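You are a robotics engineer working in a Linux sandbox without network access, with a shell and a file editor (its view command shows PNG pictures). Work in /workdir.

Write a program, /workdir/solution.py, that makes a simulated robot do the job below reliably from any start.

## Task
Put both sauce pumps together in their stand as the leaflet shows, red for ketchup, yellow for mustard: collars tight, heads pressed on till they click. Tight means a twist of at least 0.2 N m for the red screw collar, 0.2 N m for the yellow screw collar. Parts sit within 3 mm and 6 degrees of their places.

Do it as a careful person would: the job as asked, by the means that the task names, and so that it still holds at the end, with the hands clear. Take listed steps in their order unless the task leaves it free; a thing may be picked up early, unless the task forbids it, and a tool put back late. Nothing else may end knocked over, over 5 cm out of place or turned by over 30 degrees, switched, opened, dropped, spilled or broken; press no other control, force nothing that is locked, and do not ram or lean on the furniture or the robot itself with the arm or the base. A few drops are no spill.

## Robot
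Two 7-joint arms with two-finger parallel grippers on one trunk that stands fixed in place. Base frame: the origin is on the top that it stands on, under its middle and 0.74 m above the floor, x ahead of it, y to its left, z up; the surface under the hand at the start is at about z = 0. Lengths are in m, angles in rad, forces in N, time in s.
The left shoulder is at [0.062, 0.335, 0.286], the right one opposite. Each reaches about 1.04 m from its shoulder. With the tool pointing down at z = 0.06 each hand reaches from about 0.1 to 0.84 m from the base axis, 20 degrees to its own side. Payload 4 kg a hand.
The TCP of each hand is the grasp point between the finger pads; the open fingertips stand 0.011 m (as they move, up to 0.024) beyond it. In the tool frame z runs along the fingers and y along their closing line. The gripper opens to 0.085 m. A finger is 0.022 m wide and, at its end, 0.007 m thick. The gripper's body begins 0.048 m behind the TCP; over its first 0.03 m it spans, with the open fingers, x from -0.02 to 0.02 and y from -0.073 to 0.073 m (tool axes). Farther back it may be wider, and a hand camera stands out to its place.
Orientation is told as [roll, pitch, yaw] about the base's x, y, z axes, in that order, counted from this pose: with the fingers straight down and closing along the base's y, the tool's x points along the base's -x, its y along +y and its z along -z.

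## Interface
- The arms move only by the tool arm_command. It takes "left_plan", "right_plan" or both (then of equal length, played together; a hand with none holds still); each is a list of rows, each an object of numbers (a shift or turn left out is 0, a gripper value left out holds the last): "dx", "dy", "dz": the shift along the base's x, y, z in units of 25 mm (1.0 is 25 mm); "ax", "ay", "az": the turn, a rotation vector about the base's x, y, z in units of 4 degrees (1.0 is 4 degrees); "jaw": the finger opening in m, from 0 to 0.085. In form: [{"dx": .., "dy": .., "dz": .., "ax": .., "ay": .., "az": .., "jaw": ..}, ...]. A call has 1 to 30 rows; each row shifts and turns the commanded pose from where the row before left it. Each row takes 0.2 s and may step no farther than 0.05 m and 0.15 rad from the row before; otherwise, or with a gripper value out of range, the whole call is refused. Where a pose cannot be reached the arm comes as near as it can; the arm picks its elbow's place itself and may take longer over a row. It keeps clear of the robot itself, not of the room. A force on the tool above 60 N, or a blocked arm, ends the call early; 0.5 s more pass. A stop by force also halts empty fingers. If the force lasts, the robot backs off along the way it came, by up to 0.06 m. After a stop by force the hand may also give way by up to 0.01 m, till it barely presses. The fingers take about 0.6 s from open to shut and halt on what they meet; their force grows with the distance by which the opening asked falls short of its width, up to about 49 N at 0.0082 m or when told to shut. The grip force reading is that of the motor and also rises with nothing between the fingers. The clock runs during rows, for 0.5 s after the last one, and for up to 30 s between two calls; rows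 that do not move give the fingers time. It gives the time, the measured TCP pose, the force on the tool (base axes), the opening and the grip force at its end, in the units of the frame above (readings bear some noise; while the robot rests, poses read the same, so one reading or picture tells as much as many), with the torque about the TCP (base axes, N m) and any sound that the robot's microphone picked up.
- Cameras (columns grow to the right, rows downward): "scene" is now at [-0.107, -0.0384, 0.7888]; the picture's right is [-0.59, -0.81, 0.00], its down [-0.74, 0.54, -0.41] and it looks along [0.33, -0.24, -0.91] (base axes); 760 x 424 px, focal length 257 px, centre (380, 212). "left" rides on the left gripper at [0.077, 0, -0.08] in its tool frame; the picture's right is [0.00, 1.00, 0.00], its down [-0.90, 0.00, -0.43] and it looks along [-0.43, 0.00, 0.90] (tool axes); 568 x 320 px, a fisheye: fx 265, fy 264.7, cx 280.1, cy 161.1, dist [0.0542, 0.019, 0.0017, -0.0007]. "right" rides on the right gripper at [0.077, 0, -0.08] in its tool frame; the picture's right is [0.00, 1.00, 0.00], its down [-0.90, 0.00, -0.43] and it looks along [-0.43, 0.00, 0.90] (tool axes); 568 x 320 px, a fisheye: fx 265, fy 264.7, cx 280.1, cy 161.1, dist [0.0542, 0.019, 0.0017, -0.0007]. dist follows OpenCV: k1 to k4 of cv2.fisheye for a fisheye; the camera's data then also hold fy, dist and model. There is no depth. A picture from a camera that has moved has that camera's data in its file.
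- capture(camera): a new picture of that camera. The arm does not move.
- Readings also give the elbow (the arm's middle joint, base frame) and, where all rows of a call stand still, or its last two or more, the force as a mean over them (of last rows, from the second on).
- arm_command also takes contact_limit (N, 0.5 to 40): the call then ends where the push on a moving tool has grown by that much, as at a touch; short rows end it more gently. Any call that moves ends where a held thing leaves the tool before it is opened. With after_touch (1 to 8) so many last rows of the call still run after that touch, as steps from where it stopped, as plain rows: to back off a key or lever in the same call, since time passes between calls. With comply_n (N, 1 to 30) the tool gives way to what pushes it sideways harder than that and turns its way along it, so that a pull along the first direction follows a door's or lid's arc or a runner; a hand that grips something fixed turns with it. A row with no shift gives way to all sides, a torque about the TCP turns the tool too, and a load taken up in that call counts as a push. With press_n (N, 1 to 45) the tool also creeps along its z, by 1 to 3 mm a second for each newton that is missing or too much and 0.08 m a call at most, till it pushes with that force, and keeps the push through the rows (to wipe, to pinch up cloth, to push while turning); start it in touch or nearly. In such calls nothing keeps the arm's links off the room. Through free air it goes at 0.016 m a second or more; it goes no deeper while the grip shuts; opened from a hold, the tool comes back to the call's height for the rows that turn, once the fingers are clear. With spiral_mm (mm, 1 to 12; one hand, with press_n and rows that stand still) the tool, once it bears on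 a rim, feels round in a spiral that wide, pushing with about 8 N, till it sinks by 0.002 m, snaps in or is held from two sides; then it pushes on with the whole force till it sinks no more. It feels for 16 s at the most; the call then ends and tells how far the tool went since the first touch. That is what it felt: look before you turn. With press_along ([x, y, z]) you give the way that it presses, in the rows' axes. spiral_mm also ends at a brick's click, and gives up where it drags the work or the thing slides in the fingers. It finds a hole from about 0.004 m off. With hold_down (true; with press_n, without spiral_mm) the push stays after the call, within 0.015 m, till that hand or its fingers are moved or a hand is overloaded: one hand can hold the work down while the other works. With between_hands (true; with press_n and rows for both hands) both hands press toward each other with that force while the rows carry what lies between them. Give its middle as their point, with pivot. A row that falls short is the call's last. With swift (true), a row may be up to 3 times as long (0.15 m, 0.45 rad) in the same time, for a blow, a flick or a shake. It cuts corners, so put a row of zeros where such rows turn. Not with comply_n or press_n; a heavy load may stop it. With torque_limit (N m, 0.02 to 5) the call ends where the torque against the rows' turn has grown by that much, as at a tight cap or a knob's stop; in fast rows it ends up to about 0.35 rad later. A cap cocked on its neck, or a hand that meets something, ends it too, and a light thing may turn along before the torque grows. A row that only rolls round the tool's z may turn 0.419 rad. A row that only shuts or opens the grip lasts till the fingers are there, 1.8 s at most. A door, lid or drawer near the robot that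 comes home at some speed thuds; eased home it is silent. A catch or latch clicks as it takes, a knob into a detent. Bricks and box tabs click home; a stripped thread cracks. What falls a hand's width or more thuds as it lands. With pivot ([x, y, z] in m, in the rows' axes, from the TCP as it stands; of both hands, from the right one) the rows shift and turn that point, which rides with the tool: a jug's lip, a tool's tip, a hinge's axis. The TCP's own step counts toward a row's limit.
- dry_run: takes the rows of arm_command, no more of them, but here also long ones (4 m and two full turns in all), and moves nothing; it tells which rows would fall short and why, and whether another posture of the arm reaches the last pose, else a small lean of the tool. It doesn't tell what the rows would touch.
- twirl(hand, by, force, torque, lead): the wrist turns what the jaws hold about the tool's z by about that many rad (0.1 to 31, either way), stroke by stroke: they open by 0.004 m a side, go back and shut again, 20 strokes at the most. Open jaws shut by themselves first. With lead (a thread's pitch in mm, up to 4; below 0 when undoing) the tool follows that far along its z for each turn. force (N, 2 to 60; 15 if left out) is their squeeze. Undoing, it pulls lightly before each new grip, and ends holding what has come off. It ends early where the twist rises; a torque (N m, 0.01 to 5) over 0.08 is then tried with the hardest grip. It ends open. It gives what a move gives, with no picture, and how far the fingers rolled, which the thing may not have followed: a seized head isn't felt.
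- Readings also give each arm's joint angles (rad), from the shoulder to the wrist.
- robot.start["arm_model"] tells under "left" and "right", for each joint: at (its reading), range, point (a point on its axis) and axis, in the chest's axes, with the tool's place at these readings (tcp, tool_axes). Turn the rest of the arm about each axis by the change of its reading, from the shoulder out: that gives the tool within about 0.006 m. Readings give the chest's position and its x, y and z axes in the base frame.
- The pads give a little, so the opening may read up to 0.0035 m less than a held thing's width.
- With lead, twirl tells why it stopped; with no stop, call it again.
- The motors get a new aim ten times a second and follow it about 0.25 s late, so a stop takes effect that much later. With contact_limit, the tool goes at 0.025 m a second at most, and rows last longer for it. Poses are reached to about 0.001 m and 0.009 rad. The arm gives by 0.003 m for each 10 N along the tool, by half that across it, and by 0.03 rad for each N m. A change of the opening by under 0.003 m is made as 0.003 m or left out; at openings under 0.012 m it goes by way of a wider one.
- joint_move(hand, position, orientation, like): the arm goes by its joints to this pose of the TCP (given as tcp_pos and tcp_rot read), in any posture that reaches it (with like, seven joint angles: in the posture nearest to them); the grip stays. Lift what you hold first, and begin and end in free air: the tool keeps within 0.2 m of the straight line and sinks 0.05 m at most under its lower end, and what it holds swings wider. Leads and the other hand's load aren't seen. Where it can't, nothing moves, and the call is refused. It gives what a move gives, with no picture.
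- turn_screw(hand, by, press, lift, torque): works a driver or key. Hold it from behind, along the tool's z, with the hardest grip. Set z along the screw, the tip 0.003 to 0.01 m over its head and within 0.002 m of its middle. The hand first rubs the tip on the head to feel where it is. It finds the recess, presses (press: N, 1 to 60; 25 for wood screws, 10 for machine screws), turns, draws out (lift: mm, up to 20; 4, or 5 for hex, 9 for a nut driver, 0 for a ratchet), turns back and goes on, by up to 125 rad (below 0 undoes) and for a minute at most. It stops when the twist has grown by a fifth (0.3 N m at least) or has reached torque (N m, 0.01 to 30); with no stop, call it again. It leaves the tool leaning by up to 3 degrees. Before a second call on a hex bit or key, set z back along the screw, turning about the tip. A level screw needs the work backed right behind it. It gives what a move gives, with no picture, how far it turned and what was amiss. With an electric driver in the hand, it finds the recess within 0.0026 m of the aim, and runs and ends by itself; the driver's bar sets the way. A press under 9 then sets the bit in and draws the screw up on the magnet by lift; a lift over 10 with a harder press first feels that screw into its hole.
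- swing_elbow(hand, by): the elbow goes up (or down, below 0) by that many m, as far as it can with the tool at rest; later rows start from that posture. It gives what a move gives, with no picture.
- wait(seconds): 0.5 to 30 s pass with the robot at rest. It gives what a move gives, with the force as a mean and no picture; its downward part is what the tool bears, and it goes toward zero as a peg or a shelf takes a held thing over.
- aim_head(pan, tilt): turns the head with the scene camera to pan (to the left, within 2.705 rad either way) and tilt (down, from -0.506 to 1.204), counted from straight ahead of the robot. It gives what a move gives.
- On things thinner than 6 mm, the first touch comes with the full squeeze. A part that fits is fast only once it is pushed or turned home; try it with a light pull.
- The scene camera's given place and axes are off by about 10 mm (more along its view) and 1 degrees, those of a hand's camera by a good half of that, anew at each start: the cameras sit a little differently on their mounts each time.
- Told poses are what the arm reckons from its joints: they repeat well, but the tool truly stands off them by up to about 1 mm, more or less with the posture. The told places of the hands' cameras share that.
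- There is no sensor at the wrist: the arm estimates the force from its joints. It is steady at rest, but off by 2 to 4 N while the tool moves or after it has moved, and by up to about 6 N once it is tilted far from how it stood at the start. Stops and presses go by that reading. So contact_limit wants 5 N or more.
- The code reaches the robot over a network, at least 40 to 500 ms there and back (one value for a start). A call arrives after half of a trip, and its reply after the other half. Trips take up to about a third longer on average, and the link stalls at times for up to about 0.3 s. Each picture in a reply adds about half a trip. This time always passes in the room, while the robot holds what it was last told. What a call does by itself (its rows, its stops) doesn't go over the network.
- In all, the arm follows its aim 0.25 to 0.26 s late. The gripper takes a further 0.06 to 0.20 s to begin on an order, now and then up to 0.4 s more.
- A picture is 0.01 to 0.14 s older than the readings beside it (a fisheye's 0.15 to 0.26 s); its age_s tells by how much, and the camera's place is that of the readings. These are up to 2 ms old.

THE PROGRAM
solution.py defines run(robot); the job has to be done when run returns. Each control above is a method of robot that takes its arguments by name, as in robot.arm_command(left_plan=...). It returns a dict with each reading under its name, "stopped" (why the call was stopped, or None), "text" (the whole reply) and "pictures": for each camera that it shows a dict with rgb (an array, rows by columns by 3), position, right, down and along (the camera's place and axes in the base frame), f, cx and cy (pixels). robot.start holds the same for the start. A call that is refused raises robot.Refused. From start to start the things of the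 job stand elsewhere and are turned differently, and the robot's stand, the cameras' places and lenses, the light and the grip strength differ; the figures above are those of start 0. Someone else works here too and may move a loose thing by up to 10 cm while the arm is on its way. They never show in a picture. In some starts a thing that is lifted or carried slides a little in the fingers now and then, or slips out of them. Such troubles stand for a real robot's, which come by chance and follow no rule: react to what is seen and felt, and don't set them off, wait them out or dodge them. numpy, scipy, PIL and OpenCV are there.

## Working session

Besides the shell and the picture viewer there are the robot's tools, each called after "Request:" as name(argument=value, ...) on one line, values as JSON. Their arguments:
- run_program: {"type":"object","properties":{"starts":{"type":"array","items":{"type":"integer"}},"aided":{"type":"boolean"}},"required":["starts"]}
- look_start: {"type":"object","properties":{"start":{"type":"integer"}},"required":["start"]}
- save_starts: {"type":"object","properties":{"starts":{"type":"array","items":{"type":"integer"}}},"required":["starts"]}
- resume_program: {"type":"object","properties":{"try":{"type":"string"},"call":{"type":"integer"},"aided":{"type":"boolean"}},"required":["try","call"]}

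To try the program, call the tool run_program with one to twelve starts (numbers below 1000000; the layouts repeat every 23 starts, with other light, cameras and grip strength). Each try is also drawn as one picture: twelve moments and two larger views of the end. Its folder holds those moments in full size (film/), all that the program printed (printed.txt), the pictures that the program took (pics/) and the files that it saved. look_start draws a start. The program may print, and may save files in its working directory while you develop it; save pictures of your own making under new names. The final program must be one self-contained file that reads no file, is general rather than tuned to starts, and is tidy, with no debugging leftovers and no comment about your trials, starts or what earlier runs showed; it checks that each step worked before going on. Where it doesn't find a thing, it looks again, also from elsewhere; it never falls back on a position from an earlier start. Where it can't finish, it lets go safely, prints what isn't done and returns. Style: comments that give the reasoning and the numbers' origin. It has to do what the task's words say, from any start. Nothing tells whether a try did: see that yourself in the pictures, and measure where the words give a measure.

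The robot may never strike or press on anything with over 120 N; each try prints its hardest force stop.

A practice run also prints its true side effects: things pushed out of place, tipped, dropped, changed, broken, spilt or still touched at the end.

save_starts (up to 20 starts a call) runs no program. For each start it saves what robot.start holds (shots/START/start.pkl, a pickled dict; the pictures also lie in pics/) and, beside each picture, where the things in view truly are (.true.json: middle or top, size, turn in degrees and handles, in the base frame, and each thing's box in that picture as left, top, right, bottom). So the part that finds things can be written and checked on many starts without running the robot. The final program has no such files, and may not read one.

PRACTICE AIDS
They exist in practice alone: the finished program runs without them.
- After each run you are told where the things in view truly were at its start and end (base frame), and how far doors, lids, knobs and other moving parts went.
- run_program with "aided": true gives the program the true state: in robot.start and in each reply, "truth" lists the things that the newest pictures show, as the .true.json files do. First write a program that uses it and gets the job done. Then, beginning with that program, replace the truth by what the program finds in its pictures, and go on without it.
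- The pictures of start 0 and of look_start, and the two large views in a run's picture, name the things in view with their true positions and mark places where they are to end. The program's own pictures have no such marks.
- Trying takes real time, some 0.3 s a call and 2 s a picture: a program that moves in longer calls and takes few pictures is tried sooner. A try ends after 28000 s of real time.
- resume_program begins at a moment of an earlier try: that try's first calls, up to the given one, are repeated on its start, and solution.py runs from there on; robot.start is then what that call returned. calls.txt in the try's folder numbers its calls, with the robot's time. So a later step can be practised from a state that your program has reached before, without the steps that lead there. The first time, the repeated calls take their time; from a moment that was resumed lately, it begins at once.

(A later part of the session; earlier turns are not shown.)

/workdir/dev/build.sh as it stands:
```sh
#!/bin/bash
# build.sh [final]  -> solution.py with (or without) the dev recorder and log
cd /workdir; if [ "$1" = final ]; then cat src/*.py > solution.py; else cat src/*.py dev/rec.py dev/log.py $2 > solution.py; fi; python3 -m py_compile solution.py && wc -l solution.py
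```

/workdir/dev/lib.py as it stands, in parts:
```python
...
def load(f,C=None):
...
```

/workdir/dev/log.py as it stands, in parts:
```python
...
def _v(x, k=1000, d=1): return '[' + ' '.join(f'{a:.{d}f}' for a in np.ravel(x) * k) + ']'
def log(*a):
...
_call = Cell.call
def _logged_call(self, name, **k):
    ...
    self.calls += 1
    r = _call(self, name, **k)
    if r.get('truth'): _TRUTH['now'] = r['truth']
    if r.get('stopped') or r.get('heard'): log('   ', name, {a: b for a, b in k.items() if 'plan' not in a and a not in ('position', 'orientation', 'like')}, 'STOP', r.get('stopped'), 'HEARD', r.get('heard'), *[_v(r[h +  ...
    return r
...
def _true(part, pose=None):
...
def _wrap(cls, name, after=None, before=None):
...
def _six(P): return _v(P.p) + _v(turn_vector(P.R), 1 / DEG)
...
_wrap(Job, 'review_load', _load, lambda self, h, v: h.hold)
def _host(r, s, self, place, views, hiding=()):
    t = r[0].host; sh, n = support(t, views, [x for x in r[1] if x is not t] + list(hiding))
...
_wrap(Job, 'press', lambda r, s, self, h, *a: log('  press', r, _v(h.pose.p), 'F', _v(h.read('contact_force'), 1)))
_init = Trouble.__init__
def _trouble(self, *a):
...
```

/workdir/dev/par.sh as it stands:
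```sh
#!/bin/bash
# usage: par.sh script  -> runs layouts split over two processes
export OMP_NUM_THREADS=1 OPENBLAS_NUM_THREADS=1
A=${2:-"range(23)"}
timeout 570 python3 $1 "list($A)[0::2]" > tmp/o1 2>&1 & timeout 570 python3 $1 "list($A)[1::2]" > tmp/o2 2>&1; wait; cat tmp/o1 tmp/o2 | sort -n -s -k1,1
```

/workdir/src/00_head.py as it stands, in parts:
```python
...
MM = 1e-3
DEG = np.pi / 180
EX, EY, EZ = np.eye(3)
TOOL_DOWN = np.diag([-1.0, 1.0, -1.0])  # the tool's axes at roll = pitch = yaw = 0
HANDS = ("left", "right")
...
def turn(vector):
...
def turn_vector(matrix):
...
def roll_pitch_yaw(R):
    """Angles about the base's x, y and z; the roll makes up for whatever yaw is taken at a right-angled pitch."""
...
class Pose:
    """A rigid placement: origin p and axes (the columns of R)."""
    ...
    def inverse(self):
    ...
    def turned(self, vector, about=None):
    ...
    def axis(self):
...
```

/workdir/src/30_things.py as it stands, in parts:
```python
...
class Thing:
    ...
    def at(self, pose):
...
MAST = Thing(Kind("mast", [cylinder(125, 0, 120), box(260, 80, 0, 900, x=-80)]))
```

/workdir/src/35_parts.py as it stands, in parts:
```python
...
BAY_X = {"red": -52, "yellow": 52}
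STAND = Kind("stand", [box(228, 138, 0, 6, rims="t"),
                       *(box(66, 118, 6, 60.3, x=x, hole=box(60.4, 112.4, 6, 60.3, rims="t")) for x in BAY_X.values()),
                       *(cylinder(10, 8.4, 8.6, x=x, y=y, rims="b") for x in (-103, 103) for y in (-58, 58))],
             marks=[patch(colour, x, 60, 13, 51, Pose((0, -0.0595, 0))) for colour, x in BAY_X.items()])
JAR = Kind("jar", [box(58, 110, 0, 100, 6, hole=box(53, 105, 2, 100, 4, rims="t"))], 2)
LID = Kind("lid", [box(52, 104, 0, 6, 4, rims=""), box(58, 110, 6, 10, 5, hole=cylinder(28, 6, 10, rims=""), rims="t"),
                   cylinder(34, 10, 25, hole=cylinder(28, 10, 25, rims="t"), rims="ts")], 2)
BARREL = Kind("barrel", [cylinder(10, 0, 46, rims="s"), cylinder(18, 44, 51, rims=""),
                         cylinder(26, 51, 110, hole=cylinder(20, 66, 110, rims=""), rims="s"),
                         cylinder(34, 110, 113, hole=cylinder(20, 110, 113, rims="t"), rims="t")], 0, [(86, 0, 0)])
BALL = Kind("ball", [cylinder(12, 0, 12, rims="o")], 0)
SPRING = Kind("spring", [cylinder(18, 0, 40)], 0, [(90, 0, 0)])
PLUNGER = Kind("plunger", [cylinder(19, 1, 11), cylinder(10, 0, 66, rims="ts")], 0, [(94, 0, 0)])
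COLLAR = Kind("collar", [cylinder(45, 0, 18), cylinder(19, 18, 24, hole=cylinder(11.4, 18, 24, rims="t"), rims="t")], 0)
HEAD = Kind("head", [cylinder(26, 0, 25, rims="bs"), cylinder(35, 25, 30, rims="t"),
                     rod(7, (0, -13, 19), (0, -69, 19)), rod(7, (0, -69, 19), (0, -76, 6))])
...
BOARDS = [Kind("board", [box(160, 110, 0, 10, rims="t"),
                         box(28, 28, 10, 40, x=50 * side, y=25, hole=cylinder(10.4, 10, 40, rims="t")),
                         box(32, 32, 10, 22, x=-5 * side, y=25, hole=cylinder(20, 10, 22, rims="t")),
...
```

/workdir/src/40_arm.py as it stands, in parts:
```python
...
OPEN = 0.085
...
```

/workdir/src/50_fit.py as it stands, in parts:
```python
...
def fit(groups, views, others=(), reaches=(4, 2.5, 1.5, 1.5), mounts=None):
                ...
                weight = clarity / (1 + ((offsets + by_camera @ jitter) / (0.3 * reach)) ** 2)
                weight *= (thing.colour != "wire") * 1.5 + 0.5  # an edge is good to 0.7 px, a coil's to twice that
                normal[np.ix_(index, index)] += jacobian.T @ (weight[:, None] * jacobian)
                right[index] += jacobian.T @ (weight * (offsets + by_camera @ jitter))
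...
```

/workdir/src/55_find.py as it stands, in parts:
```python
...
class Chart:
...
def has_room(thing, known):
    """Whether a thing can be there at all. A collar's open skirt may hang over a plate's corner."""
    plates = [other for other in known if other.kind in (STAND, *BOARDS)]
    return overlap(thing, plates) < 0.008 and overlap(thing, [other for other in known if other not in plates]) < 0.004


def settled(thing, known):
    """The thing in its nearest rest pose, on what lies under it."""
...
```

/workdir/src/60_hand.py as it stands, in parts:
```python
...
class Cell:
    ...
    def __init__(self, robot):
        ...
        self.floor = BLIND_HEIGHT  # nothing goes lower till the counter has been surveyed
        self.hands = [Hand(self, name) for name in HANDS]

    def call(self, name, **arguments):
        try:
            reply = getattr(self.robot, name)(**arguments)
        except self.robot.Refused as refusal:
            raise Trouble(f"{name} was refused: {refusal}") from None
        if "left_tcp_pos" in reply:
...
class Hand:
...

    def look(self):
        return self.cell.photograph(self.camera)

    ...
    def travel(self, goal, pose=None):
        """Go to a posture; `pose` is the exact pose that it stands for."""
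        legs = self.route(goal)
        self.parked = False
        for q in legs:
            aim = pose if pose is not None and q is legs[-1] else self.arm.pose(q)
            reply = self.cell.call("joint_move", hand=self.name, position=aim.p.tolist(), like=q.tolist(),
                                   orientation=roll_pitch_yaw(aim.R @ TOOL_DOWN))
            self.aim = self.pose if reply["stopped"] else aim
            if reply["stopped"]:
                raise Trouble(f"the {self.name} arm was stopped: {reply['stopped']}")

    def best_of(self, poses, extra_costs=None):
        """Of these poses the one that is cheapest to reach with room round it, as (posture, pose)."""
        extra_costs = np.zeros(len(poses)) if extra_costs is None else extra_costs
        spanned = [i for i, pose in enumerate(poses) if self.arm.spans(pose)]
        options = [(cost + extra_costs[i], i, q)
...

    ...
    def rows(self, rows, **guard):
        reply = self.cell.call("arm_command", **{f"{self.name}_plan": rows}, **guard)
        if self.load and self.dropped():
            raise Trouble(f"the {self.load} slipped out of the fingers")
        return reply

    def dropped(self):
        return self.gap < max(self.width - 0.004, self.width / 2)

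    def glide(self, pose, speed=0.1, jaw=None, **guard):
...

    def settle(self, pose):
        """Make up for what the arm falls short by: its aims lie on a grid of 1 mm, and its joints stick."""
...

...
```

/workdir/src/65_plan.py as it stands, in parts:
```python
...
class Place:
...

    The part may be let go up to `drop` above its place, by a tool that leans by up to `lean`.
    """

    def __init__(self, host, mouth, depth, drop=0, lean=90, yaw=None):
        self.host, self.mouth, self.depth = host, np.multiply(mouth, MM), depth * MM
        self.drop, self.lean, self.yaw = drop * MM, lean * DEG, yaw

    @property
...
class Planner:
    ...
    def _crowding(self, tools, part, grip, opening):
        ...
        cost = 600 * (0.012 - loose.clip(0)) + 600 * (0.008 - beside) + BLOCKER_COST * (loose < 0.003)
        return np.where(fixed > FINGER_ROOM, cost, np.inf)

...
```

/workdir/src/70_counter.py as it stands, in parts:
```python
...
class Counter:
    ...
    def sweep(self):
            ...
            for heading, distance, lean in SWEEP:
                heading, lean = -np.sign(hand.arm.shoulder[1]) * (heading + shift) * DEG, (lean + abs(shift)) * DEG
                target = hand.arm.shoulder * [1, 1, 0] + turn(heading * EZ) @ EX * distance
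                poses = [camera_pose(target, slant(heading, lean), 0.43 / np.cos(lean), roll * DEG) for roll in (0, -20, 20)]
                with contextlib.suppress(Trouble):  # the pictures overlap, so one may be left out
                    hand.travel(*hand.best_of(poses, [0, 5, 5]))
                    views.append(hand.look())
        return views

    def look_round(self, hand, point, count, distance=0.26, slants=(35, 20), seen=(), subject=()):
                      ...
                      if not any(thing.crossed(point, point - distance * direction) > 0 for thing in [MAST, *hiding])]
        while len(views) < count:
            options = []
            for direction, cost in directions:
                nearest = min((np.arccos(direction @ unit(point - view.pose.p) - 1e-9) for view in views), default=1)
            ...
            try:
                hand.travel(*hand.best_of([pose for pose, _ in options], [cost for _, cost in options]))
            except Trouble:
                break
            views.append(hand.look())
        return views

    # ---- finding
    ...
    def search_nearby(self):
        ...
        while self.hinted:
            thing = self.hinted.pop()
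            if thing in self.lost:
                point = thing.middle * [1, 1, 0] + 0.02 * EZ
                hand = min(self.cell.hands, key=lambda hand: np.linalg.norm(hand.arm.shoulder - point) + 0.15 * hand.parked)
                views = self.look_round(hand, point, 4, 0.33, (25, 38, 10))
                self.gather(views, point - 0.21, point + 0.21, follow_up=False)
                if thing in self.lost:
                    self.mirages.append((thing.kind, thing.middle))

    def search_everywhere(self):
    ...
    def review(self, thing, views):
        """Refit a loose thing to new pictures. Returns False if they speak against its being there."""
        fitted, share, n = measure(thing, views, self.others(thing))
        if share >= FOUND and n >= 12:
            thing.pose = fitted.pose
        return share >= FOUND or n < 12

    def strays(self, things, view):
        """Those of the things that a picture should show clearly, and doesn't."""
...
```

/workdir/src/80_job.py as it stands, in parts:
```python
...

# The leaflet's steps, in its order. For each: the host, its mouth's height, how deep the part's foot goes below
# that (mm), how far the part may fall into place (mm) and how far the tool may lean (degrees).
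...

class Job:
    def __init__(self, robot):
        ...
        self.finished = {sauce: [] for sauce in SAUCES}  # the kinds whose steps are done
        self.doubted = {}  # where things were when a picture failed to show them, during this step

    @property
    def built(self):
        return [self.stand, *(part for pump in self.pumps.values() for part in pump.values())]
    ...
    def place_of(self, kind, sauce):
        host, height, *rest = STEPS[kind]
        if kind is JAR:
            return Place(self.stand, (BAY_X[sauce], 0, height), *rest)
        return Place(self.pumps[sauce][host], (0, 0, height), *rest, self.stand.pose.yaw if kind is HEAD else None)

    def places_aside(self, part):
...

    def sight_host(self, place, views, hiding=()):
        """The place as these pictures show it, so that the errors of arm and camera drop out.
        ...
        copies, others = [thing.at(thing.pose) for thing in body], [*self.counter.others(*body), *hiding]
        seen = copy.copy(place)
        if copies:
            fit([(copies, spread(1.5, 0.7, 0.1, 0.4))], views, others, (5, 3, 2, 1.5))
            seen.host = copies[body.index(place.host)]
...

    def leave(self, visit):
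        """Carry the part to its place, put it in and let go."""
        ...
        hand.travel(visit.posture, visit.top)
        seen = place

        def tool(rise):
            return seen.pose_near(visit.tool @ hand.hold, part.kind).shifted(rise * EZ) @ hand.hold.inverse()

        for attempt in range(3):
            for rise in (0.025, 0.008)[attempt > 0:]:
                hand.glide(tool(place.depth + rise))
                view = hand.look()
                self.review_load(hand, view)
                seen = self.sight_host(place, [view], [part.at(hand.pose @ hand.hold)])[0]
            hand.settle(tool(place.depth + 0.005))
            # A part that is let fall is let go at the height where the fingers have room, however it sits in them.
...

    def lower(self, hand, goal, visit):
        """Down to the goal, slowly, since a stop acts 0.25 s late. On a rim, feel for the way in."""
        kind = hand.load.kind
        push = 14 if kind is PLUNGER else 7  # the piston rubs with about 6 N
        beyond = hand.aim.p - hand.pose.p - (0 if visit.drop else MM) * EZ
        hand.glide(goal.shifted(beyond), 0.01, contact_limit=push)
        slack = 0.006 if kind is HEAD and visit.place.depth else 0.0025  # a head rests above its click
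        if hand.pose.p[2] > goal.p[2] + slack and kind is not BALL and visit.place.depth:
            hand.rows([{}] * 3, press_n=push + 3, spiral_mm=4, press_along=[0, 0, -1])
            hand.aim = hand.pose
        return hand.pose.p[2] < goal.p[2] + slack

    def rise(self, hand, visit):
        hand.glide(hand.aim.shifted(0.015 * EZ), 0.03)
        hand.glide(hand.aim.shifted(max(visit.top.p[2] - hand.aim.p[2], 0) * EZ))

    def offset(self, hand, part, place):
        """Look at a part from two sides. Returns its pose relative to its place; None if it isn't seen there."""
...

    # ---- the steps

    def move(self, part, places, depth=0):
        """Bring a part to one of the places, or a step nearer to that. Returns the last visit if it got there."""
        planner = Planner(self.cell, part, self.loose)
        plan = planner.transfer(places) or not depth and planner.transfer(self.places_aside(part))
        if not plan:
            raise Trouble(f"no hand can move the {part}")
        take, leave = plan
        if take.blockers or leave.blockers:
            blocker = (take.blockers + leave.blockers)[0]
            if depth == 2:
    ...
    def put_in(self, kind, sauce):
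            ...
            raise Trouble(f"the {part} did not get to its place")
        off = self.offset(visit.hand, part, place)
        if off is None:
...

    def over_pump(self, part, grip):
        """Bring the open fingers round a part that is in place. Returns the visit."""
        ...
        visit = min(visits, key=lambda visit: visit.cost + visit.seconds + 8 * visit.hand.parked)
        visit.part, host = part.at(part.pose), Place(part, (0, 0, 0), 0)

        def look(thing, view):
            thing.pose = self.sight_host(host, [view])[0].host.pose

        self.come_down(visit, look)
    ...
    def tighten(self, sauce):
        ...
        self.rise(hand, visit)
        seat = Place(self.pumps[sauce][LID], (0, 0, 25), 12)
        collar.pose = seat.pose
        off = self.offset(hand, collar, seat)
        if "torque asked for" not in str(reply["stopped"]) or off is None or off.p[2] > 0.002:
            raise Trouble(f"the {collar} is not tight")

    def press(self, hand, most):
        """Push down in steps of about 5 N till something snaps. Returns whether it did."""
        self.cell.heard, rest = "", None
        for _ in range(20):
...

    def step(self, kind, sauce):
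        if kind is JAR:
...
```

```bash
cd /workdir && python3 - <<'E'
import re
def sub(f,a,b,n=1):
    s=open(f).read(); assert s.count(a)>=1,(f,a); open(f,'w').write(s.replace(a,b) if n==0 else s.replace(a,b,n))
# fit: limit what one thing in one picture can claim
sub('src/50_fit.py','''                weight *= (thing.colour != "wire") * 1.5 + 0.5  # an edge is good to 0.7 px, a coil's to twice that
''','''                weight /= 1 + weight.sum() / 25  # the points of one edge err alike, so many tell little more than few
                weight *= (thing.colour != "wire") * 1.5 + 0.5  # an edge is good to 0.7 px, a coil's to twice that
''')
sub('src/55_find.py','''    plates = [other for other in known if other.kind in (STAND, *BOARDS)]
    return overlap''','''    plates = [other for other in known if other.kind in (STAND, *BOARDS)]
    if any(other.kind is thing.kind and np.linalg.norm(other.middle - thing.middle) < thing.kind.solids[0].a
           for other in known):
        return False
    return overlap''')
sub('src/70_counter.py','''        fitted, share, n = measure(thing, views, self.others(thing))
        if share >= FOUND and n >= 12:
            thing.pose = fitted.pose
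        return share >= FOUND or n < 12
''','''        fitted, share, n = measure(thing, views, self.others(thing))
        before, n_before = support(thing, views, self.others(thing))
        if share >= max(FOUND, before - 0.1) and n >= 12:
            thing.pose = fitted.pose
        return max(share, before) >= FOUND or n_before < 12
''')
sub('src/70_counter.py','''                heading, lean = -np.sign(hand.arm.shoulder[1]) * (heading + shift) * DEG, (lean + abs(shift)) * DEG
                target = hand.arm.shoulder * [1, 1, 0] + turn(heading * EZ) @ EX * distance
                poses = [camera_pose(target, slant(heading, lean), 0.43 / np.cos(lean), roll * DEG) for roll in (0, -20, 20)]
                with contextlib.suppress(Trouble):  # the pictures overlap, so one may be left out
                    hand.travel(*hand.best_of(poses, [0, 5, 5]))
                    views.append(hand.look())
''','''                heading = -np.sign(hand.arm.shoulder[1]) * (heading + shift) * DEG
                target = hand.arm.shoulder * [1, 1, 0] + turn(heading * EZ) @ EX * distance
                changes = np.array(list(itertools.product((0, 10, -10), (0, -20, 20))))
                poses = [camera_pose(target, slant(heading, angle), 0.43 / np.cos(angle), roll)
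                         for angle, roll in (changes + (lean, 0)) * DEG]
                with contextlib.suppress(Trouble):  # the pictures overlap, so one may be left out
                    hand.travel(*hand.best_of(poses, np.abs(changes) @ (0.6, 0.25)))
                    views.append(hand.look())
''')
sub('src/70_counter.py','''        while len(views) < count:
            options = []
''','''        for _ in range(count + 3):
            if len(views) >= count:
                break
            options = []
''')
sub('src/70_counter.py','''            try:
                hand.travel(*hand.best_of([pose for pose, _ in options], [cost for _, cost in options]))
            except Trouble:
                break
            views.append(hand.look())
''','''            with contextlib.suppress(Trouble):
                hand.travel(*hand.best_of([pose for pose, _ in options], [cost for _, cost in options]))
                views.append(hand.look())
''')
sub('src/70_counter.py','''            thing = self.hinted.pop()
            if thing in self.lost:
                point = thing.middle * [1, 1, 0] + 0.02 * EZ
                hand = min(self.cell.hands, key=lambda hand: np.linalg.norm(hand.arm.shoulder - point) + 0.15 * hand.parked)
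                views = self.look_round(hand, point, 4, 0.33, (25, 38, 10))
                self.gather(views, point - 0.21, point + 0.21, follow_up=False)
                if thing in self.lost:
                    self.mirages.append((thing.kind, thing.middle))
''','''            thing, views = self.hinted[-1], []
            point = thing.middle * [1, 1, 0] + 0.02 * EZ
            for hand in sorted(self.cell.hands, key=lambda hand: hand.remoteness(point)):
                if thing in self.lost:
                    views += self.look_round(hand, point, 4, 0.33, (25, 38, 10))
                    self.gather(views, point - 0.21, point + 0.21, follow_up=False)
            if thing in self.lost:
                self.mirages.append((thing.kind, thing.middle))
            self.hinted.pop()
''')
# hand: wavering choices after setbacks, refusals
sub('src/60_hand.py','''        self.hands = [Hand(self, name) for name in HANDS]
''','''        self.hands = [Hand(self, name) for name in HANDS]
        self.setbacks, self.rng = 0, np.random.default_rng(0)

    def waver(self, n):
        """Random costs that grow with the setbacks in a step, so that what has failed is tried another way."""
        return self.rng.uniform(0, min(3 * self.setbacks, 12), n)
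''')
sub('src/60_hand.py','''    def look(self):
''','''    def remoteness(self, point):
        """How ill this hand suits for looking at a point, in metres; an arm that is out already is nearer."""
        return np.linalg.norm(self.arm.shoulder - point) + 0.15 * self.parked

    def look(self):
''')
sub('src/60_hand.py','''        legs = self.route(goal)
        self.parked = False
        for q in legs:
            aim = pose if pose is not None and q is legs[-1] else self.arm.pose(q)
            reply = self.cell.call("joint_move", hand=self.name, position=aim.p.tolist(), like=q.tolist(),
                                   orientation=roll_pitch_yaw(aim.R @ TOOL_DOWN))
            self.aim = self.pose if reply["stopped"] else aim
            if reply["stopped"]:
                raise Trouble(f"the {self.name} arm was stopped: {reply['stopped']}")
''','''        legs, splits = self.route(goal), 0
        self.parked = False
        while legs:
            aim = pose if pose is not None and len(legs) == 1 else self.arm.pose(legs[0])
            try:
                reply = self.cell.call("joint_move", hand=self.name, position=aim.p.tolist(), like=legs[0].tolist(),
                                       orientation=roll_pitch_yaw(aim.R @ TOOL_DOWN))
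            except Trouble:  # the robot finds no way of its own for so long a leg
                if splits == 3:
                    self.cell.setbacks += 1
                    raise
                legs, splits = [(self.joints + legs[0]) / 2, *legs], splits + 1
                continue
            self.aim = self.pose if reply["stopped"] else aim
            self.check_load()
            if reply["stopped"]:
                raise Trouble(f"the {self.name} arm was stopped: {reply['stopped']}")
            del legs[0]
''')
sub('src/60_hand.py','''        extra_costs = np.zeros(len(poses)) if extra_costs is None else extra_costs
''','''        extra_costs = extra_costs + self.cell.waver(len(poses))
''')
sub('src/60_hand.py','def best_of(self, poses, extra_costs=None):','def best_of(self, poses, extra_costs):')
sub('src/60_hand.py','''        if self.load and self.dropped():
            raise Trouble(f"the {self.load} slipped out of the fingers")
        return reply

    def dropped(self):
        return self.gap < max(self.width - 0.004, self.width / 2)
''','''        self.check_load()
        return reply

    def dropped(self):
        return self.gap < max(self.width - 0.004, self.width / 2)

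    def check_load(self):
        if self.load and self.dropped():
            raise Trouble(f"the {self.load} slipped out of the fingers")
''')
sub('src/65_plan.py','''        return np.where(fixed > FINGER_ROOM, cost, np.inf)''','''        return np.where(fixed > FINGER_ROOM, cost + self.cell.waver(len(tools)), np.inf)''')
sub('src/65_plan.py','''    The part may be let go up to `drop` above its place, by a tool that leans by up to `lean`.
    """

    def __init__(self, host, mouth, depth, drop=0, lean=90, yaw=None):
        self.host, self.mouth, self.depth = host, np.multiply(mouth, MM), depth * MM
        self.drop, self.lean, self.yaw = drop * MM, lean * DEG, yaw
''','''    The part may be let go up to `drop` above its place, by a tool that leans by up to `lean`. It rubs with `rub` on
    its way in and is pressed home with `push`, both in N.
    """

    def __init__(self, host, mouth, depth, drop=0, lean=90, rub=0, push=0, yaw=None):
        self.host, self.mouth, self.depth = host, np.multiply(mouth, MM), depth * MM
        self.drop, self.lean, self.rub, self.push, self.yaw = drop * MM, lean * DEG, rub, push, yaw
''')
s=open('src/80_job.py').read()
a=s.index("# The leaflet's steps"); b=s.index("class Job:")
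s=s[:a]+'''# The leaflet's steps, in its order: each part with its host, the height of the host's mouth, and what else a Place
# takes. A piston and a head rub with 6 to 10 N; the fingers hold some 40 N along the pads.
STEPS = {JAR: (STAND, 60.3, dict(depth=54.3, lean=45)),
         LID: (JAR, 100, dict(depth=6, lean=30, push=20)),
         BARREL: (LID, 25, dict(depth=110, drop=20)),
         BALL: (BARREL, 113, dict(depth=60, drop=68, lean=60)),
         SPRING: (BARREL, 113, dict(depth=58, drop=46)),
         PLUNGER: (BARREL, 113, dict(depth=18, rub=7)),
         COLLAR: (PLUNGER, 66, dict(depth=56, lean=30)),
         HEAD: (PLUNGER, 66, dict(depth=12, lean=15, rub=7, push=27))}
TOUCH = 7  # N: a moving arm's force reading is off by up to 4
PITCH = 3  # mm; a collar goes down two turns
TWIST = 0.35  # N m: the 0.2 asked for, and room for the error of a torque that is reckoned from the joints
GRIPPED = np.r_[0.8 * MM, 0.3 * MM, 0.3 * MM, 0.4 * DEG, 0.7 * DEG, 2 * DEG]  # how far a part sits off, in tool axes
SLID = np.r_[5 * MM, 0.4 * MM, 6 * MM, 1 * DEG, 10 * DEG, 8 * DEG]
ATTEMPTS = 6


'''+s[b:]
s=s.replace('''        host, height, *rest = STEPS[kind]
        if kind is JAR:
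            return Place(self.stand, (BAY_X[sauce], 0, height), *rest)
        return Place(self.pumps[sauce][host], (0, 0, height), *rest, self.stand.pose.yaw if kind is HEAD else None)
''','''        host, height, fitting = STEPS[kind]
        if kind is JAR:
            return Place(self.stand, (BAY_X[sauce], 0, height), **fitting)
        return Place(self.pumps[sauce][host], (0, 0, height), **fitting, yaw=self.stand.pose.yaw if kind is HEAD else None)
''')
a=s.index("    def sight_host("); b=s.index("    def leave(")
s=s[:a]+'''    def sight(self, host, views, part):
        """Copies of a host and of what is built with it, moved as one body to where these pictures show them.

        Working relative to these, the errors of arm and camera drop out. `part` may hide some of them.
        """
        body = [thing for thing in self.built if thing is not part] if host in self.built else [host]
        copies = {thing: thing.at(thing.pose) for thing in body}
        if host in self.cell.things:
            fit([(list(copies.values()), spread(1.2, 0.4, 0.1, 0.3))], views, [part, *self.counter.others(part, *body)],
                (5, 3, 2, 1.5))
        return copies

    def sight_host(self, host, views, part):
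        """Where the host is in these pictures. It has some play in its own seat, and a plunger may lean."""
        copies = self.sight(host, views, part)
        if host in self.cell.things:
            others = [copies.get(thing, thing) for thing in self.counter.others(host, part)]
            play = spread(0.6, 0.1, 1.5 if host.kind is PLUNGER else 0.1, 0.4)
            fit([([copies[host]], play, Pose(copies[host].pose.p))], views, [part, *others], (4, 2.5, 1.5, 1.5))
        return copies[host]

'''+s[b:]
s=s.replace('''        seen = place

        def tool''','''        seen = copy.copy(place)

        def tool''')
s=s.replace("for attempt in range(3):","for attempt in range(4):")
s=s.replace("seen = self.sight_host(place, [view], [part.at(hand.pose @ hand.hold)])[0]","seen.host = self.sight_host(place.host, [view], part.at(hand.pose @ hand.hold))")
a=s.index("    def lower("); b=s.index("    def rise(")
s=s[:a]+'''    def lower(self, hand, goal, visit):
        """Down to the goal, and slowest at the mouth, since a stop acts 0.25 s late. On a rim, feel for the way in."""
        place, kind = visit.place, hand.load.kind
        aim = goal.shifted(hand.aim.p - hand.pose.p - (0 if visit.drop else MM) * EZ)
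        inside = aim.shifted(max(place.depth - visit.drop - 0.003, 0) * EZ)
        if hand.glide(inside, 0.004, contact_limit=TOUCH + place.rub) and inside.p[2] > aim.p[2]:
            hand.glide(aim, 0.01, contact_limit=TOUCH + place.rub)
        home = goal.p[2] + (0.007 if kind is HEAD and place.depth else 0.0025)  # a head rests 5 mm above its click
        if hand.pose.p[2] > home and kind is not BALL and place.depth:
            hand.push(TOUCH + place.rub + 3, spiral_mm=4)
        if hand.pose.p[2] < home and place.push:
            hand.push(place.push)
        return hand.pose.p[2] < home

'''+s[b:]
a=s.index("    def offset("); b=s.index("    # ---- the steps")
s=s[:a]+'''    def inspect(self, hand, part, place, count=2):
        """Look at a part from several sides. Returns its pose relative to its place; None if it isn't seen there."""
        hand.jaw(OPEN)
        if part.kind in (BALL, SPRING):  # they show only straight down the bore
            views = self.counter.look_round(hand, place.host.pose(place.mouth), 1, 0.16, (0.1, 3))
        else:
            views = self.counter.look_round(hand, part.pose(part.kind.height * EZ), count, 0.2, (45, 30), [hand.look()])
        copies = self.sight(place.host, views, part)
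        error = copies[place.host].pose @ place.host.pose.inverse()
        fitted, others = part.at(error @ part.pose), [copies.get(thing, thing) for thing in self.counter.others(part)]
        fit([([fitted], spread(1.5, 3, 3, 4))], views, others, (8, 5, 3, 2, 1.5))
        share, n = support(fitted, views, others)
        return (error @ place.pose).inverse() @ fitted.pose if share >= FOUND or part.kind in (BALL, SPRING) else None

'''+s[b:]
a=s.index("        off = self.offset(visit.hand, part, place)"); b=s.index("    def over_pump(")
s=s[:a]+'''        for count in (2, 4):  # in doubt, look from more sides
            off = self.inspect(visit.hand, part, place, count)
            if kind in (BALL, SPRING) or off and seated(off, 0.008 if kind is HEAD else 0.0025):
                break
        else:
            if off:
                part.pose = place.pose @ off
            else:
                self.counter.lose(part)
            raise Trouble(f"the {part} does not sit in its place")
        # No part has more than about 1.2 mm of play, and only a plunger can lean.
        if kind not in (BALL, SPRING):
            R = off.R if kind is PLUNGER else turn(off.yaw * EZ)
            part.pose = place.pose @ Pose(off.p.clip(-0.0012, 0.0012) * [1, 1, 0], R)
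        self.pumps[sauce][kind] = part

'''+s[b:]
s=s.replace('''        visit.part, host = part.at(part.pose), Place(part, (0, 0, 0), 0)

        def look(thing, view):
            thing.pose = self.sight_host(host, [view])[0].host.pose
''','''        visit.part = part.at(part.pose)

        def look(thing, view):
            thing.pose = self.sight_host(part, [view], MAST).pose
''')
a=s.index("        seat = Place(self.pumps[sauce][LID]"); b=s.index("    def press(")
s=s[:a]+'''        seat = Place(self.pumps[sauce][LID], (0, 0, 25), 12)
        collar.pose = seat.pose
        off = self.inspect(hand, collar, seat)
        if off and not seated(off, 0.0025):
            collar.pose = seat.pose.shifted(off.p[2] * EZ)
        if "torque asked for" not in str(reply["stopped"]) or not off or not seated(off, 0.0025):
            raise Trouble(f"the {collar} is not tight")

'''+s[b:]
a=s.index("    def press("); b=s.index("    def step(")
s=s[:a]+'''    def press(self, head):
        """Push a head down with the shut fingertips, some 6 N at a time, till it snaps."""
        grip = Grip(Pose((0, 0, HEAD.height + 0.009 + fingertip(0)), TOOL_DOWN), 0)
        visits = [Visit(head, grip, head.pose @ turned @ grip.tool, 0, 0) for turned in equivalents(Pose(), COLLAR)]
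        visit = self.best_hand(head, visits)
        hand = visit.hand
        hand.other.park()
        hand.travel(visit.posture, visit.top)
        hand.jaw(0)
        hand.glide(visit.tool, 0.04)
        rest = hand.read("contact_force")[2]
        for _ in range(20):
            hand.rows([{"dz": -0.08}, {}, {}, {}])
            hand.aim = hand.aim.shifted(-0.002 * EZ)
            if "snap" in self.cell.heard or hand.read("contact_force")[2] - rest > 50:  # the robot stops at 60 N
                break
        self.rise(hand, visit)
        return hand

    def point_spout(self, head, place):
        """Turn a head, and the plunger with it, till its spout points over the label."""
        visit = self.over_pump(head, next(grip for grip in grips(HEAD) if grip.tool.axis[2] < -0.99))
        hand = visit.hand
        hand.jaw(0)
        hand.glide(hand.aim.turned(-(place.pose.inverse() @ visit.part.pose).yaw * EZ, visit.part.pose.p))
        hand.jaw(visit.opening)
        self.rise(hand, visit)
        head.pose = Pose(head.pose.p, place.pose.R)
        return hand

    def click(self, sauce):
        head, place = self.pumps[sauce][HEAD], self.place_of(HEAD, sauce)
        hand = min(self.cell.hands, key=lambda hand: hand.parked)
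        if "snap" not in self.cell.heard:
            hand = self.press(head)
        for _ in range(3):
            off = self.inspect(hand, head, place)
            if not off:
                del self.pumps[sauce][HEAD]
                self.counter.lose(head)
                raise Trouble(f"the {head} is no longer on its pump")
            head.pose = place.pose @ Pose(R=turn(off.yaw * EZ))
            if "snap" not in self.cell.heard or not seated(off, 0.003):
                self.cell.heard = ""
                raise Trouble(f"the {head} has not clicked home")
            if abs(off.yaw) < 3 * DEG:
                return
            hand = self.point_spout(head, place)
        raise Trouble(f"the spout of the {head} does not point to the front")

'''+s[b:]
s=s.replace('''        planner = Planner(self.cell, part, self.loose)
        visits = [planner.best_visit(hand, planner.takings(grip), hand.joints) for hand in self.cell.hands]
        visits = [visit for visit in visits if visit and not visit.blockers]
        if not visits:
            raise Trouble(f"no hand reaches the {part} from above")
        visit = min(visits, key=lambda visit: visit.cost + visit.seconds + 8 * visit.hand.parked)
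''','''        visit = self.best_hand(part, Planner(self.cell, part, self.loose).takings(grip))
''')
s=s.replace('''    def over_pump(''','''    def best_hand(self, part, visits):
        """The best of these visits to a part that is in place, by either hand."""
        planner = Planner(self.cell, part, self.loose)
        visits = [planner.best_visit(hand, visits, hand.joints) for hand in self.cell.hands]
        visits = [visit for visit in visits if visit and not visit.blockers]
        if not visits:
            raise Trouble(f"no hand reaches the {part} from above")
        return min(visits, key=lambda visit: visit.cost + visit.seconds + 8 * visit.hand.parked)

    def over_pump(''')
s=s.replace('''            self.doubted = {}
            for _ in range(ATTEMPTS if len(self.finished[sauce]) == list(STEPS).index(kind) else 0):
                try:
''','''            self.doubted, self.cell.heard = {}, ""
            for attempt in range(ATTEMPTS if len(self.finished[sauce]) == list(STEPS).index(kind) else 0):
                self.cell.setbacks = attempt
                try:
''')
s=s.replace('''class Job:''','''def seated(off, height):
    """Whether a part that is so far off its place sits in it: one that doesn't stands high, aslant or far aside."""
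    return np.hypot(*off.p[:2]) < 0.004 and off.p[2] < height and off.tilt < 5 * DEG


class Job:''')
open('src/80_job.py','w').write(s)
sub('src/60_hand.py','''    def settle(self, pose):''','''    def push(self, force, **feeling):
        """Creep straight down till the tool pushes with this force."""
        self.rows([{}] * 3, press_n=force, press_along=[0, 0, -1], **feeling)
        self.aim = self.pose

    def settle(self, pose):''')
s=open('dev/log.py').read()
a=s.index("def _host("); b=s.index("_init = Trouble")
s=s[:a]+'''def _host(r, s, self, host, views, part):
    sh, n = support(r, views, [part, *self.counter.others(host, part)])
    log('  host', r, f'{sh:.2f}/{n:.0f}', 'moved', _v(r.pose.p - host.pose.p), f'{(r.pose.yaw - host.pose.yaw) / DEG:.1f}', _true(r))
_wrap(Job, 'sight_host', _host)
_wrap(Job, 'lower', lambda r, s, self, h, goal, v: log('  lower', r, 'from', s, 'to', _v(h.pose.p - goal.p), 'F', _v(h.read('contact_force'), 1)), lambda self, h, goal, v: _v(h.pose.p - goal.p) + _v(turn_vector(h.pose.R @ goal.R.T), 1 / DEG) + ' M' + _v(h.read('moment'), 1, 2))
_wrap(Hand, 'push', lambda r, s, h, f, **k: log('   push', f, *k, s, 'moved', _v(h.pose.p - h._p0), 'F', _v(h.read('contact_force'), 1)), lambda h, f, **k: (setattr(h, '_p0', h.pose.p), 'F' + _v(h.read('contact_force'), 1) + ' M' + _v(h.read('moment'), 1, 2))[1])
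_wrap(Job, 'inspect', lambda r, s, self, h, part, place, *a: log('  inspect', part, r and _six(r), r and _true(part, place.pose @ r)))
_wrap(Job, 'press', lambda h, s, self, head: log('  pressed', self.cell.heard))
_wrap(Job, 'point_spout', None, lambda self, *a: log('  point_spout'))
'''+s[b:]
s=s.replace("""    r = _call(self, name, **k)
""","""    try: r = _call(self, name, **k)
    except Trouble:
        if name == 'joint_move': log('    refused', k['hand'], 'from', _v(self.readings[k['hand'] + '_joint angles'], 1, 3), 'to', _v(k['like'], 1, 3), 'other', _v(self.readings[HANDS[k['hand'] == HANDS[0]] + '_joint angles'], 1, 3))
        raise
""").replace("'STOP', r.get('stopped'),","'STOP', str(r.get('stopped')).split(';')[0][-60:],")
open('dev/log.py','w').write(s)
E
dev/build.sh dev; cat tmp/plan.py | head -60; dev/par.sh tmp/boot.py "[0,1,2,3,4,5,6,7]"
```

```text
2184 solution.py
exec(open('dev/lib.py').read())
class Fake:
    class Refused(Exception): pass
    def __init__(s,L): s.start=dict(start_of(L))
def setq(cell,hand,q):
    P=hand.arm.pose(q); r=cell.readings
    r[hand.name+'_joint angles']=q; r[hand.name+'_tcp_pos']=P.p; r[hand.name+'_tcp_rot']=Rotation.from_matrix(P.R@TOOL_DOWN).as_euler('xyz'); hand.aim=P
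def travel(self,goal,pose=None):
    legs=self.route(goal); self.parked=False
    for q in legs: T[0]+=np.abs(q-self.joints).max()/.33+1; setq(self.cell,self,q)
Hand.travel=travel
def take(self,v):
    h=v.hand; h.other.park(); h.cell.readings[h.name+'_finger_gap']=np.float64(.085); h.travel(v.posture); self.cell.things.remove(v.part); h.load,h.hold=v.part,v.grip.tool.inverse(); h.cell.readings[h.name+'_finger_gap']=np.float64(v.grip.width)
    lean=np.arccos(min(1,-v.tool.axis[2]))/DEG
    OUT.append(f'{v.part.kind.name[:3]}{h.name[0].upper()}'+(f'{lean:.0f}' if lean>3 else '')+(f'(c{v.cost:.0f})' if v.cost>3 else '')+(f'(g{v.grip.cost:.0f})' if v.grip.cost>3 else ''))
def leave(self,v):
    h=v.hand; h.travel(v.posture); p=h.load; h.load=None; p.pose=v.place.pose_near(v.tool@h.hold,p.kind); self.cell.things.append(p); h.cell.readings[h.name+'_finger_gap']=np.float64(.085)
    lean=np.arccos(min(1,-v.tool.axis[2]))/DEG
    OUT[-1]+=('>aside' if v.place.host not in self.built else '')+(f'>{lean:.0f}' if lean>3 else '')+(f'(c{v.cost:.0f})' if v.cost>3 else '')+(f'd{v.drop*1000:.0f}' if v.drop and VERB else '')
Job.take=take; Job.leave=leave; Job.offset=lambda s,h,p,pl: pl.pose.inverse()@p.pose
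Job.tighten=Job.click=lambda s,x:None; Job.withdraw=lambda s:None; Counter.search_everywhere=lambda s:None
VERB=len(sys.argv)>2
import builtins
def print(*a,**k): builtins.print(*a,**k) if type(a[0]) is int else OUT.append('['+' '.join(map(str,a))+']')
for L in eval(sys.argv[1]):
    f=f'tmp/things{L}.pkl'; K={k.name:k for k in (*STEPS,STAND,LEAFLET)}
    job=Job(Fake(L)); OUT=[]; T=[0]
    if not os.path.exists(f):
        vs=views_of(RUNS[L],bal=False)
        for h in job.cell.hands: h.camera=[c for c in cams(vs) if c.name==h.name][0]
        job.counter.calibrate(vs); job.counter.gather(vs,*REACH)
        pickle.dump([(t.kind.name,t.kind is BOARDS[1],t.colour,t.pose.p,t.pose.R) for t in job.cell.things+job.counter.hinted],open(f,'wb'))
        TT=truth_all(L,vs); bad=[f'{t}:{d*1000:.0f}' for t in TT for d in [min([np.linalg.norm(x.middle-(t.middle if t.true_tilt==0 else t.true_centre)) for x in job.cell.things if x.kind is t.kind]+[9])] if d>.005]
        print(L,'lost',*job.counter.lost,'bad',*bad,flush=True); continue
    job.cell.things=[Thing(K.get(n) or BOARDS[b],Pose(p,R),c) for n,b,c,p,R in pickle.load(open(f,'rb'))]
    job.counter.footprints=[t.skin for t in job.cell.things]
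    job.cell.floor=TRAVEL_HEIGHT; t0=time.time()
    job.counter.survey=lambda:[t for t in job.cell.things if t.kind is STAND][0]
    ATTEMPTS=1
    job.run()
    print(L,*OUT,f'travel {T[0]:.0f} cpu {time.time()-t0:.0f}',flush=True)
0 18 5 4 5 4 -> 0/91 1/93 1/80 1/79 [ 0.7 -0.5  0.4 -0.1  0.   0. ] [ 0.1 -0.2  0.4 -0.2  0.  -0.1] 3s
1 9 473 9 5 6 -> 470/94 0/90 1/72 1/81 [ 0.6 -0.3  0.1 -0.2  0.1  0.1] [-0.4  0.2  1.2 -0.2  0.   0. ] 3s
2 999 431 5 5 3 -> 429/91 1/79 1/73 1/73 [ 0.8  0.   0.7 -0.1  0.   0. ] [-0.8  0.8  0.7  0.   0.   0. ] 3s
3 17 2 481 4 4 -> 1/88 483/85 0/81 1/79 [ 0.9 -0.2  0.2  0.   0.   0. ] [ 0.3  0.4  0.4 -0.1  0.   0. ] 3s
4 28 482 2 1 3 -> 477/93 1/82 1/77 1/74 [ 0.3 -0.3  0.2 -0.1  0.1  0. ] [-0.2  0.6  0.7 -0.1  0.   0.1] 3s
5 8 495 2 4 2 -> 499/87 1/92 1/71 1/78 [-0.3  1.2  0.7  0.   0.   0. ] [-0.4  0.2  0.3  0.   0.   0. ] 3s
6 13 1 456 1 3 -> 1/87 459/83 2/74 1/74 [ 0.3 -1.   0.1 -0.1  0.1  0. ] [0.1 0.8 0.6 0.  0.1 0.1] 3s
7 5 6 513 8 3 -> 0/90 508/85 1/73 1/74 [ 0.5 -0.8 -0.1 -0.1  0.1  0. ] [0.2 1.3 0.7 0.  0.  0. ] 3s
```

```bash
cd /workdir && cat > dev/ed.py <<'E'
def sub(f,a,b,n=1):
    f='/workdir/'+f; s=open(f).read(); assert s.count(a)>=1,(f,a); open(f,'w').write(s.replace(a,b) if n==0 else s.replace(a,b,n))
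def between(f,a,b,new):
    f='/workdir/'+f; s=open(f).read(); i=s.index(a); j=s.index(b,i) if b else len(s); open(f,'w').write(s[:i]+new+s[j:])
E
python3 - <<'E'
exec(open('dev/ed.py').read())
J='src/80_job.py'
between(J,"    def sight(self","    def leave(",'''    def sight(self, host, views, *parts):
        """Copies of a host and of what is built with it, moved as one body to where these pictures show them.

        Working relative to these, the errors of arm and camera drop out. The `parts` may hide some of them.
        """
        body = [thing for thing in self.built if thing not in parts] if host in self.built else [host]
        copies = {thing: thing.at(thing.pose) for thing in body}
        if host in self.cell.things:
            others = [*parts, *self.counter.others(*parts, *body)]
            fit([(list(copies.values()), spread(1.2, 0.4, 0.1, 0.3))], views, others, (5, 3, 2, 1.5))
        return copies

    def sight_host(self, host, views, *parts):
        """Where the host is in these pictures. It has some play in its own seat, and a plunger may lean."""
        copies = self.sight(host, views, *parts)
        if host in self.cell.things:
            others = [*parts, *(copies.get(thing, thing) for thing in self.counter.others(host, *parts))]
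            play = spread(0.6, 0.1, 1.5 if host.kind is PLUNGER else 0.1, 0.4)
            fit([([copies[host]], play, Pose(copies[host].pose.p))], views, others, (4, 2.5, 1.5, 1.5))
        return copies[host]

''')
sub(J,"self.sight_host(part, [view], MAST)","self.sight_host(part, [view])")
sub(J,"seen = copy.copy(place)\n","seen, mouth = copy.copy(place), max(place.depth, visit.drop)\n")
sub(J,"hand.glide(tool(place.depth + rise))","hand.glide(tool(mouth + rise))")
sub(J,"hand.settle(tool(place.depth + 0.005))","hand.settle(tool(mouth + 0.005))")
sub('dev/log.py',"def _host(r, s, self, host, views, part):\n    sh, n = support(r, views, [part, *self.counter.others(host, part)])","def _host(r, s, self, host, views, *part):\n    sh, n = support(r, views, [*part, *self.counter.others(host, *part)])")
sub('tmp/plan.py',"Job.offset=lambda s,h,p,pl: pl.pose.inverse()@p.pose","Job.inspect=lambda s,h,p,pl,c=0: pl.pose.inverse()@p.pose")
E
dev/build.sh dev; dev/par.sh tmp/plan.py "[0,1]"; python3 -m pyflakes solution.py 2>&1 | head
```

```text
2184 solution.py
0 jarR45(c6)(g27)>45 jarR30(c11)(g8)>30 lidL lidR30(g7)>30 barR barR75(c15)(g19)>75 balR15(g4)>15 balR sprR sprR15(g21)>75 pluR pluR15>15 colR9 colR heaR heaR travel 214 cpu 78
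/workdir/tmp/plan.py:17: UserWarning: Gimbal lock detected. Setting third angle to zero since it is not possible to uniquely determine all angles.
  h=v.hand; h.travel(v.posture); p=h.load; h.load=None; p.pose=v.place.pose_near(v.tool@h.hold,p.kind); self.cell.things.append(p); h.cell.readings[h.name+'_finger_gap']=np.float64(.085)
1 barL>aside jarR30(g5)>30 jarR(c4) lidR15(g4)>15 lidR15(g4)>15 barR barR balR balR sprR15(g4)>15 sprR pluR4(g26)>90 pluR colR15(g4)>15 colR heaR heaL travel 203 cpu 89
python3.13: No module named pyflakes
```

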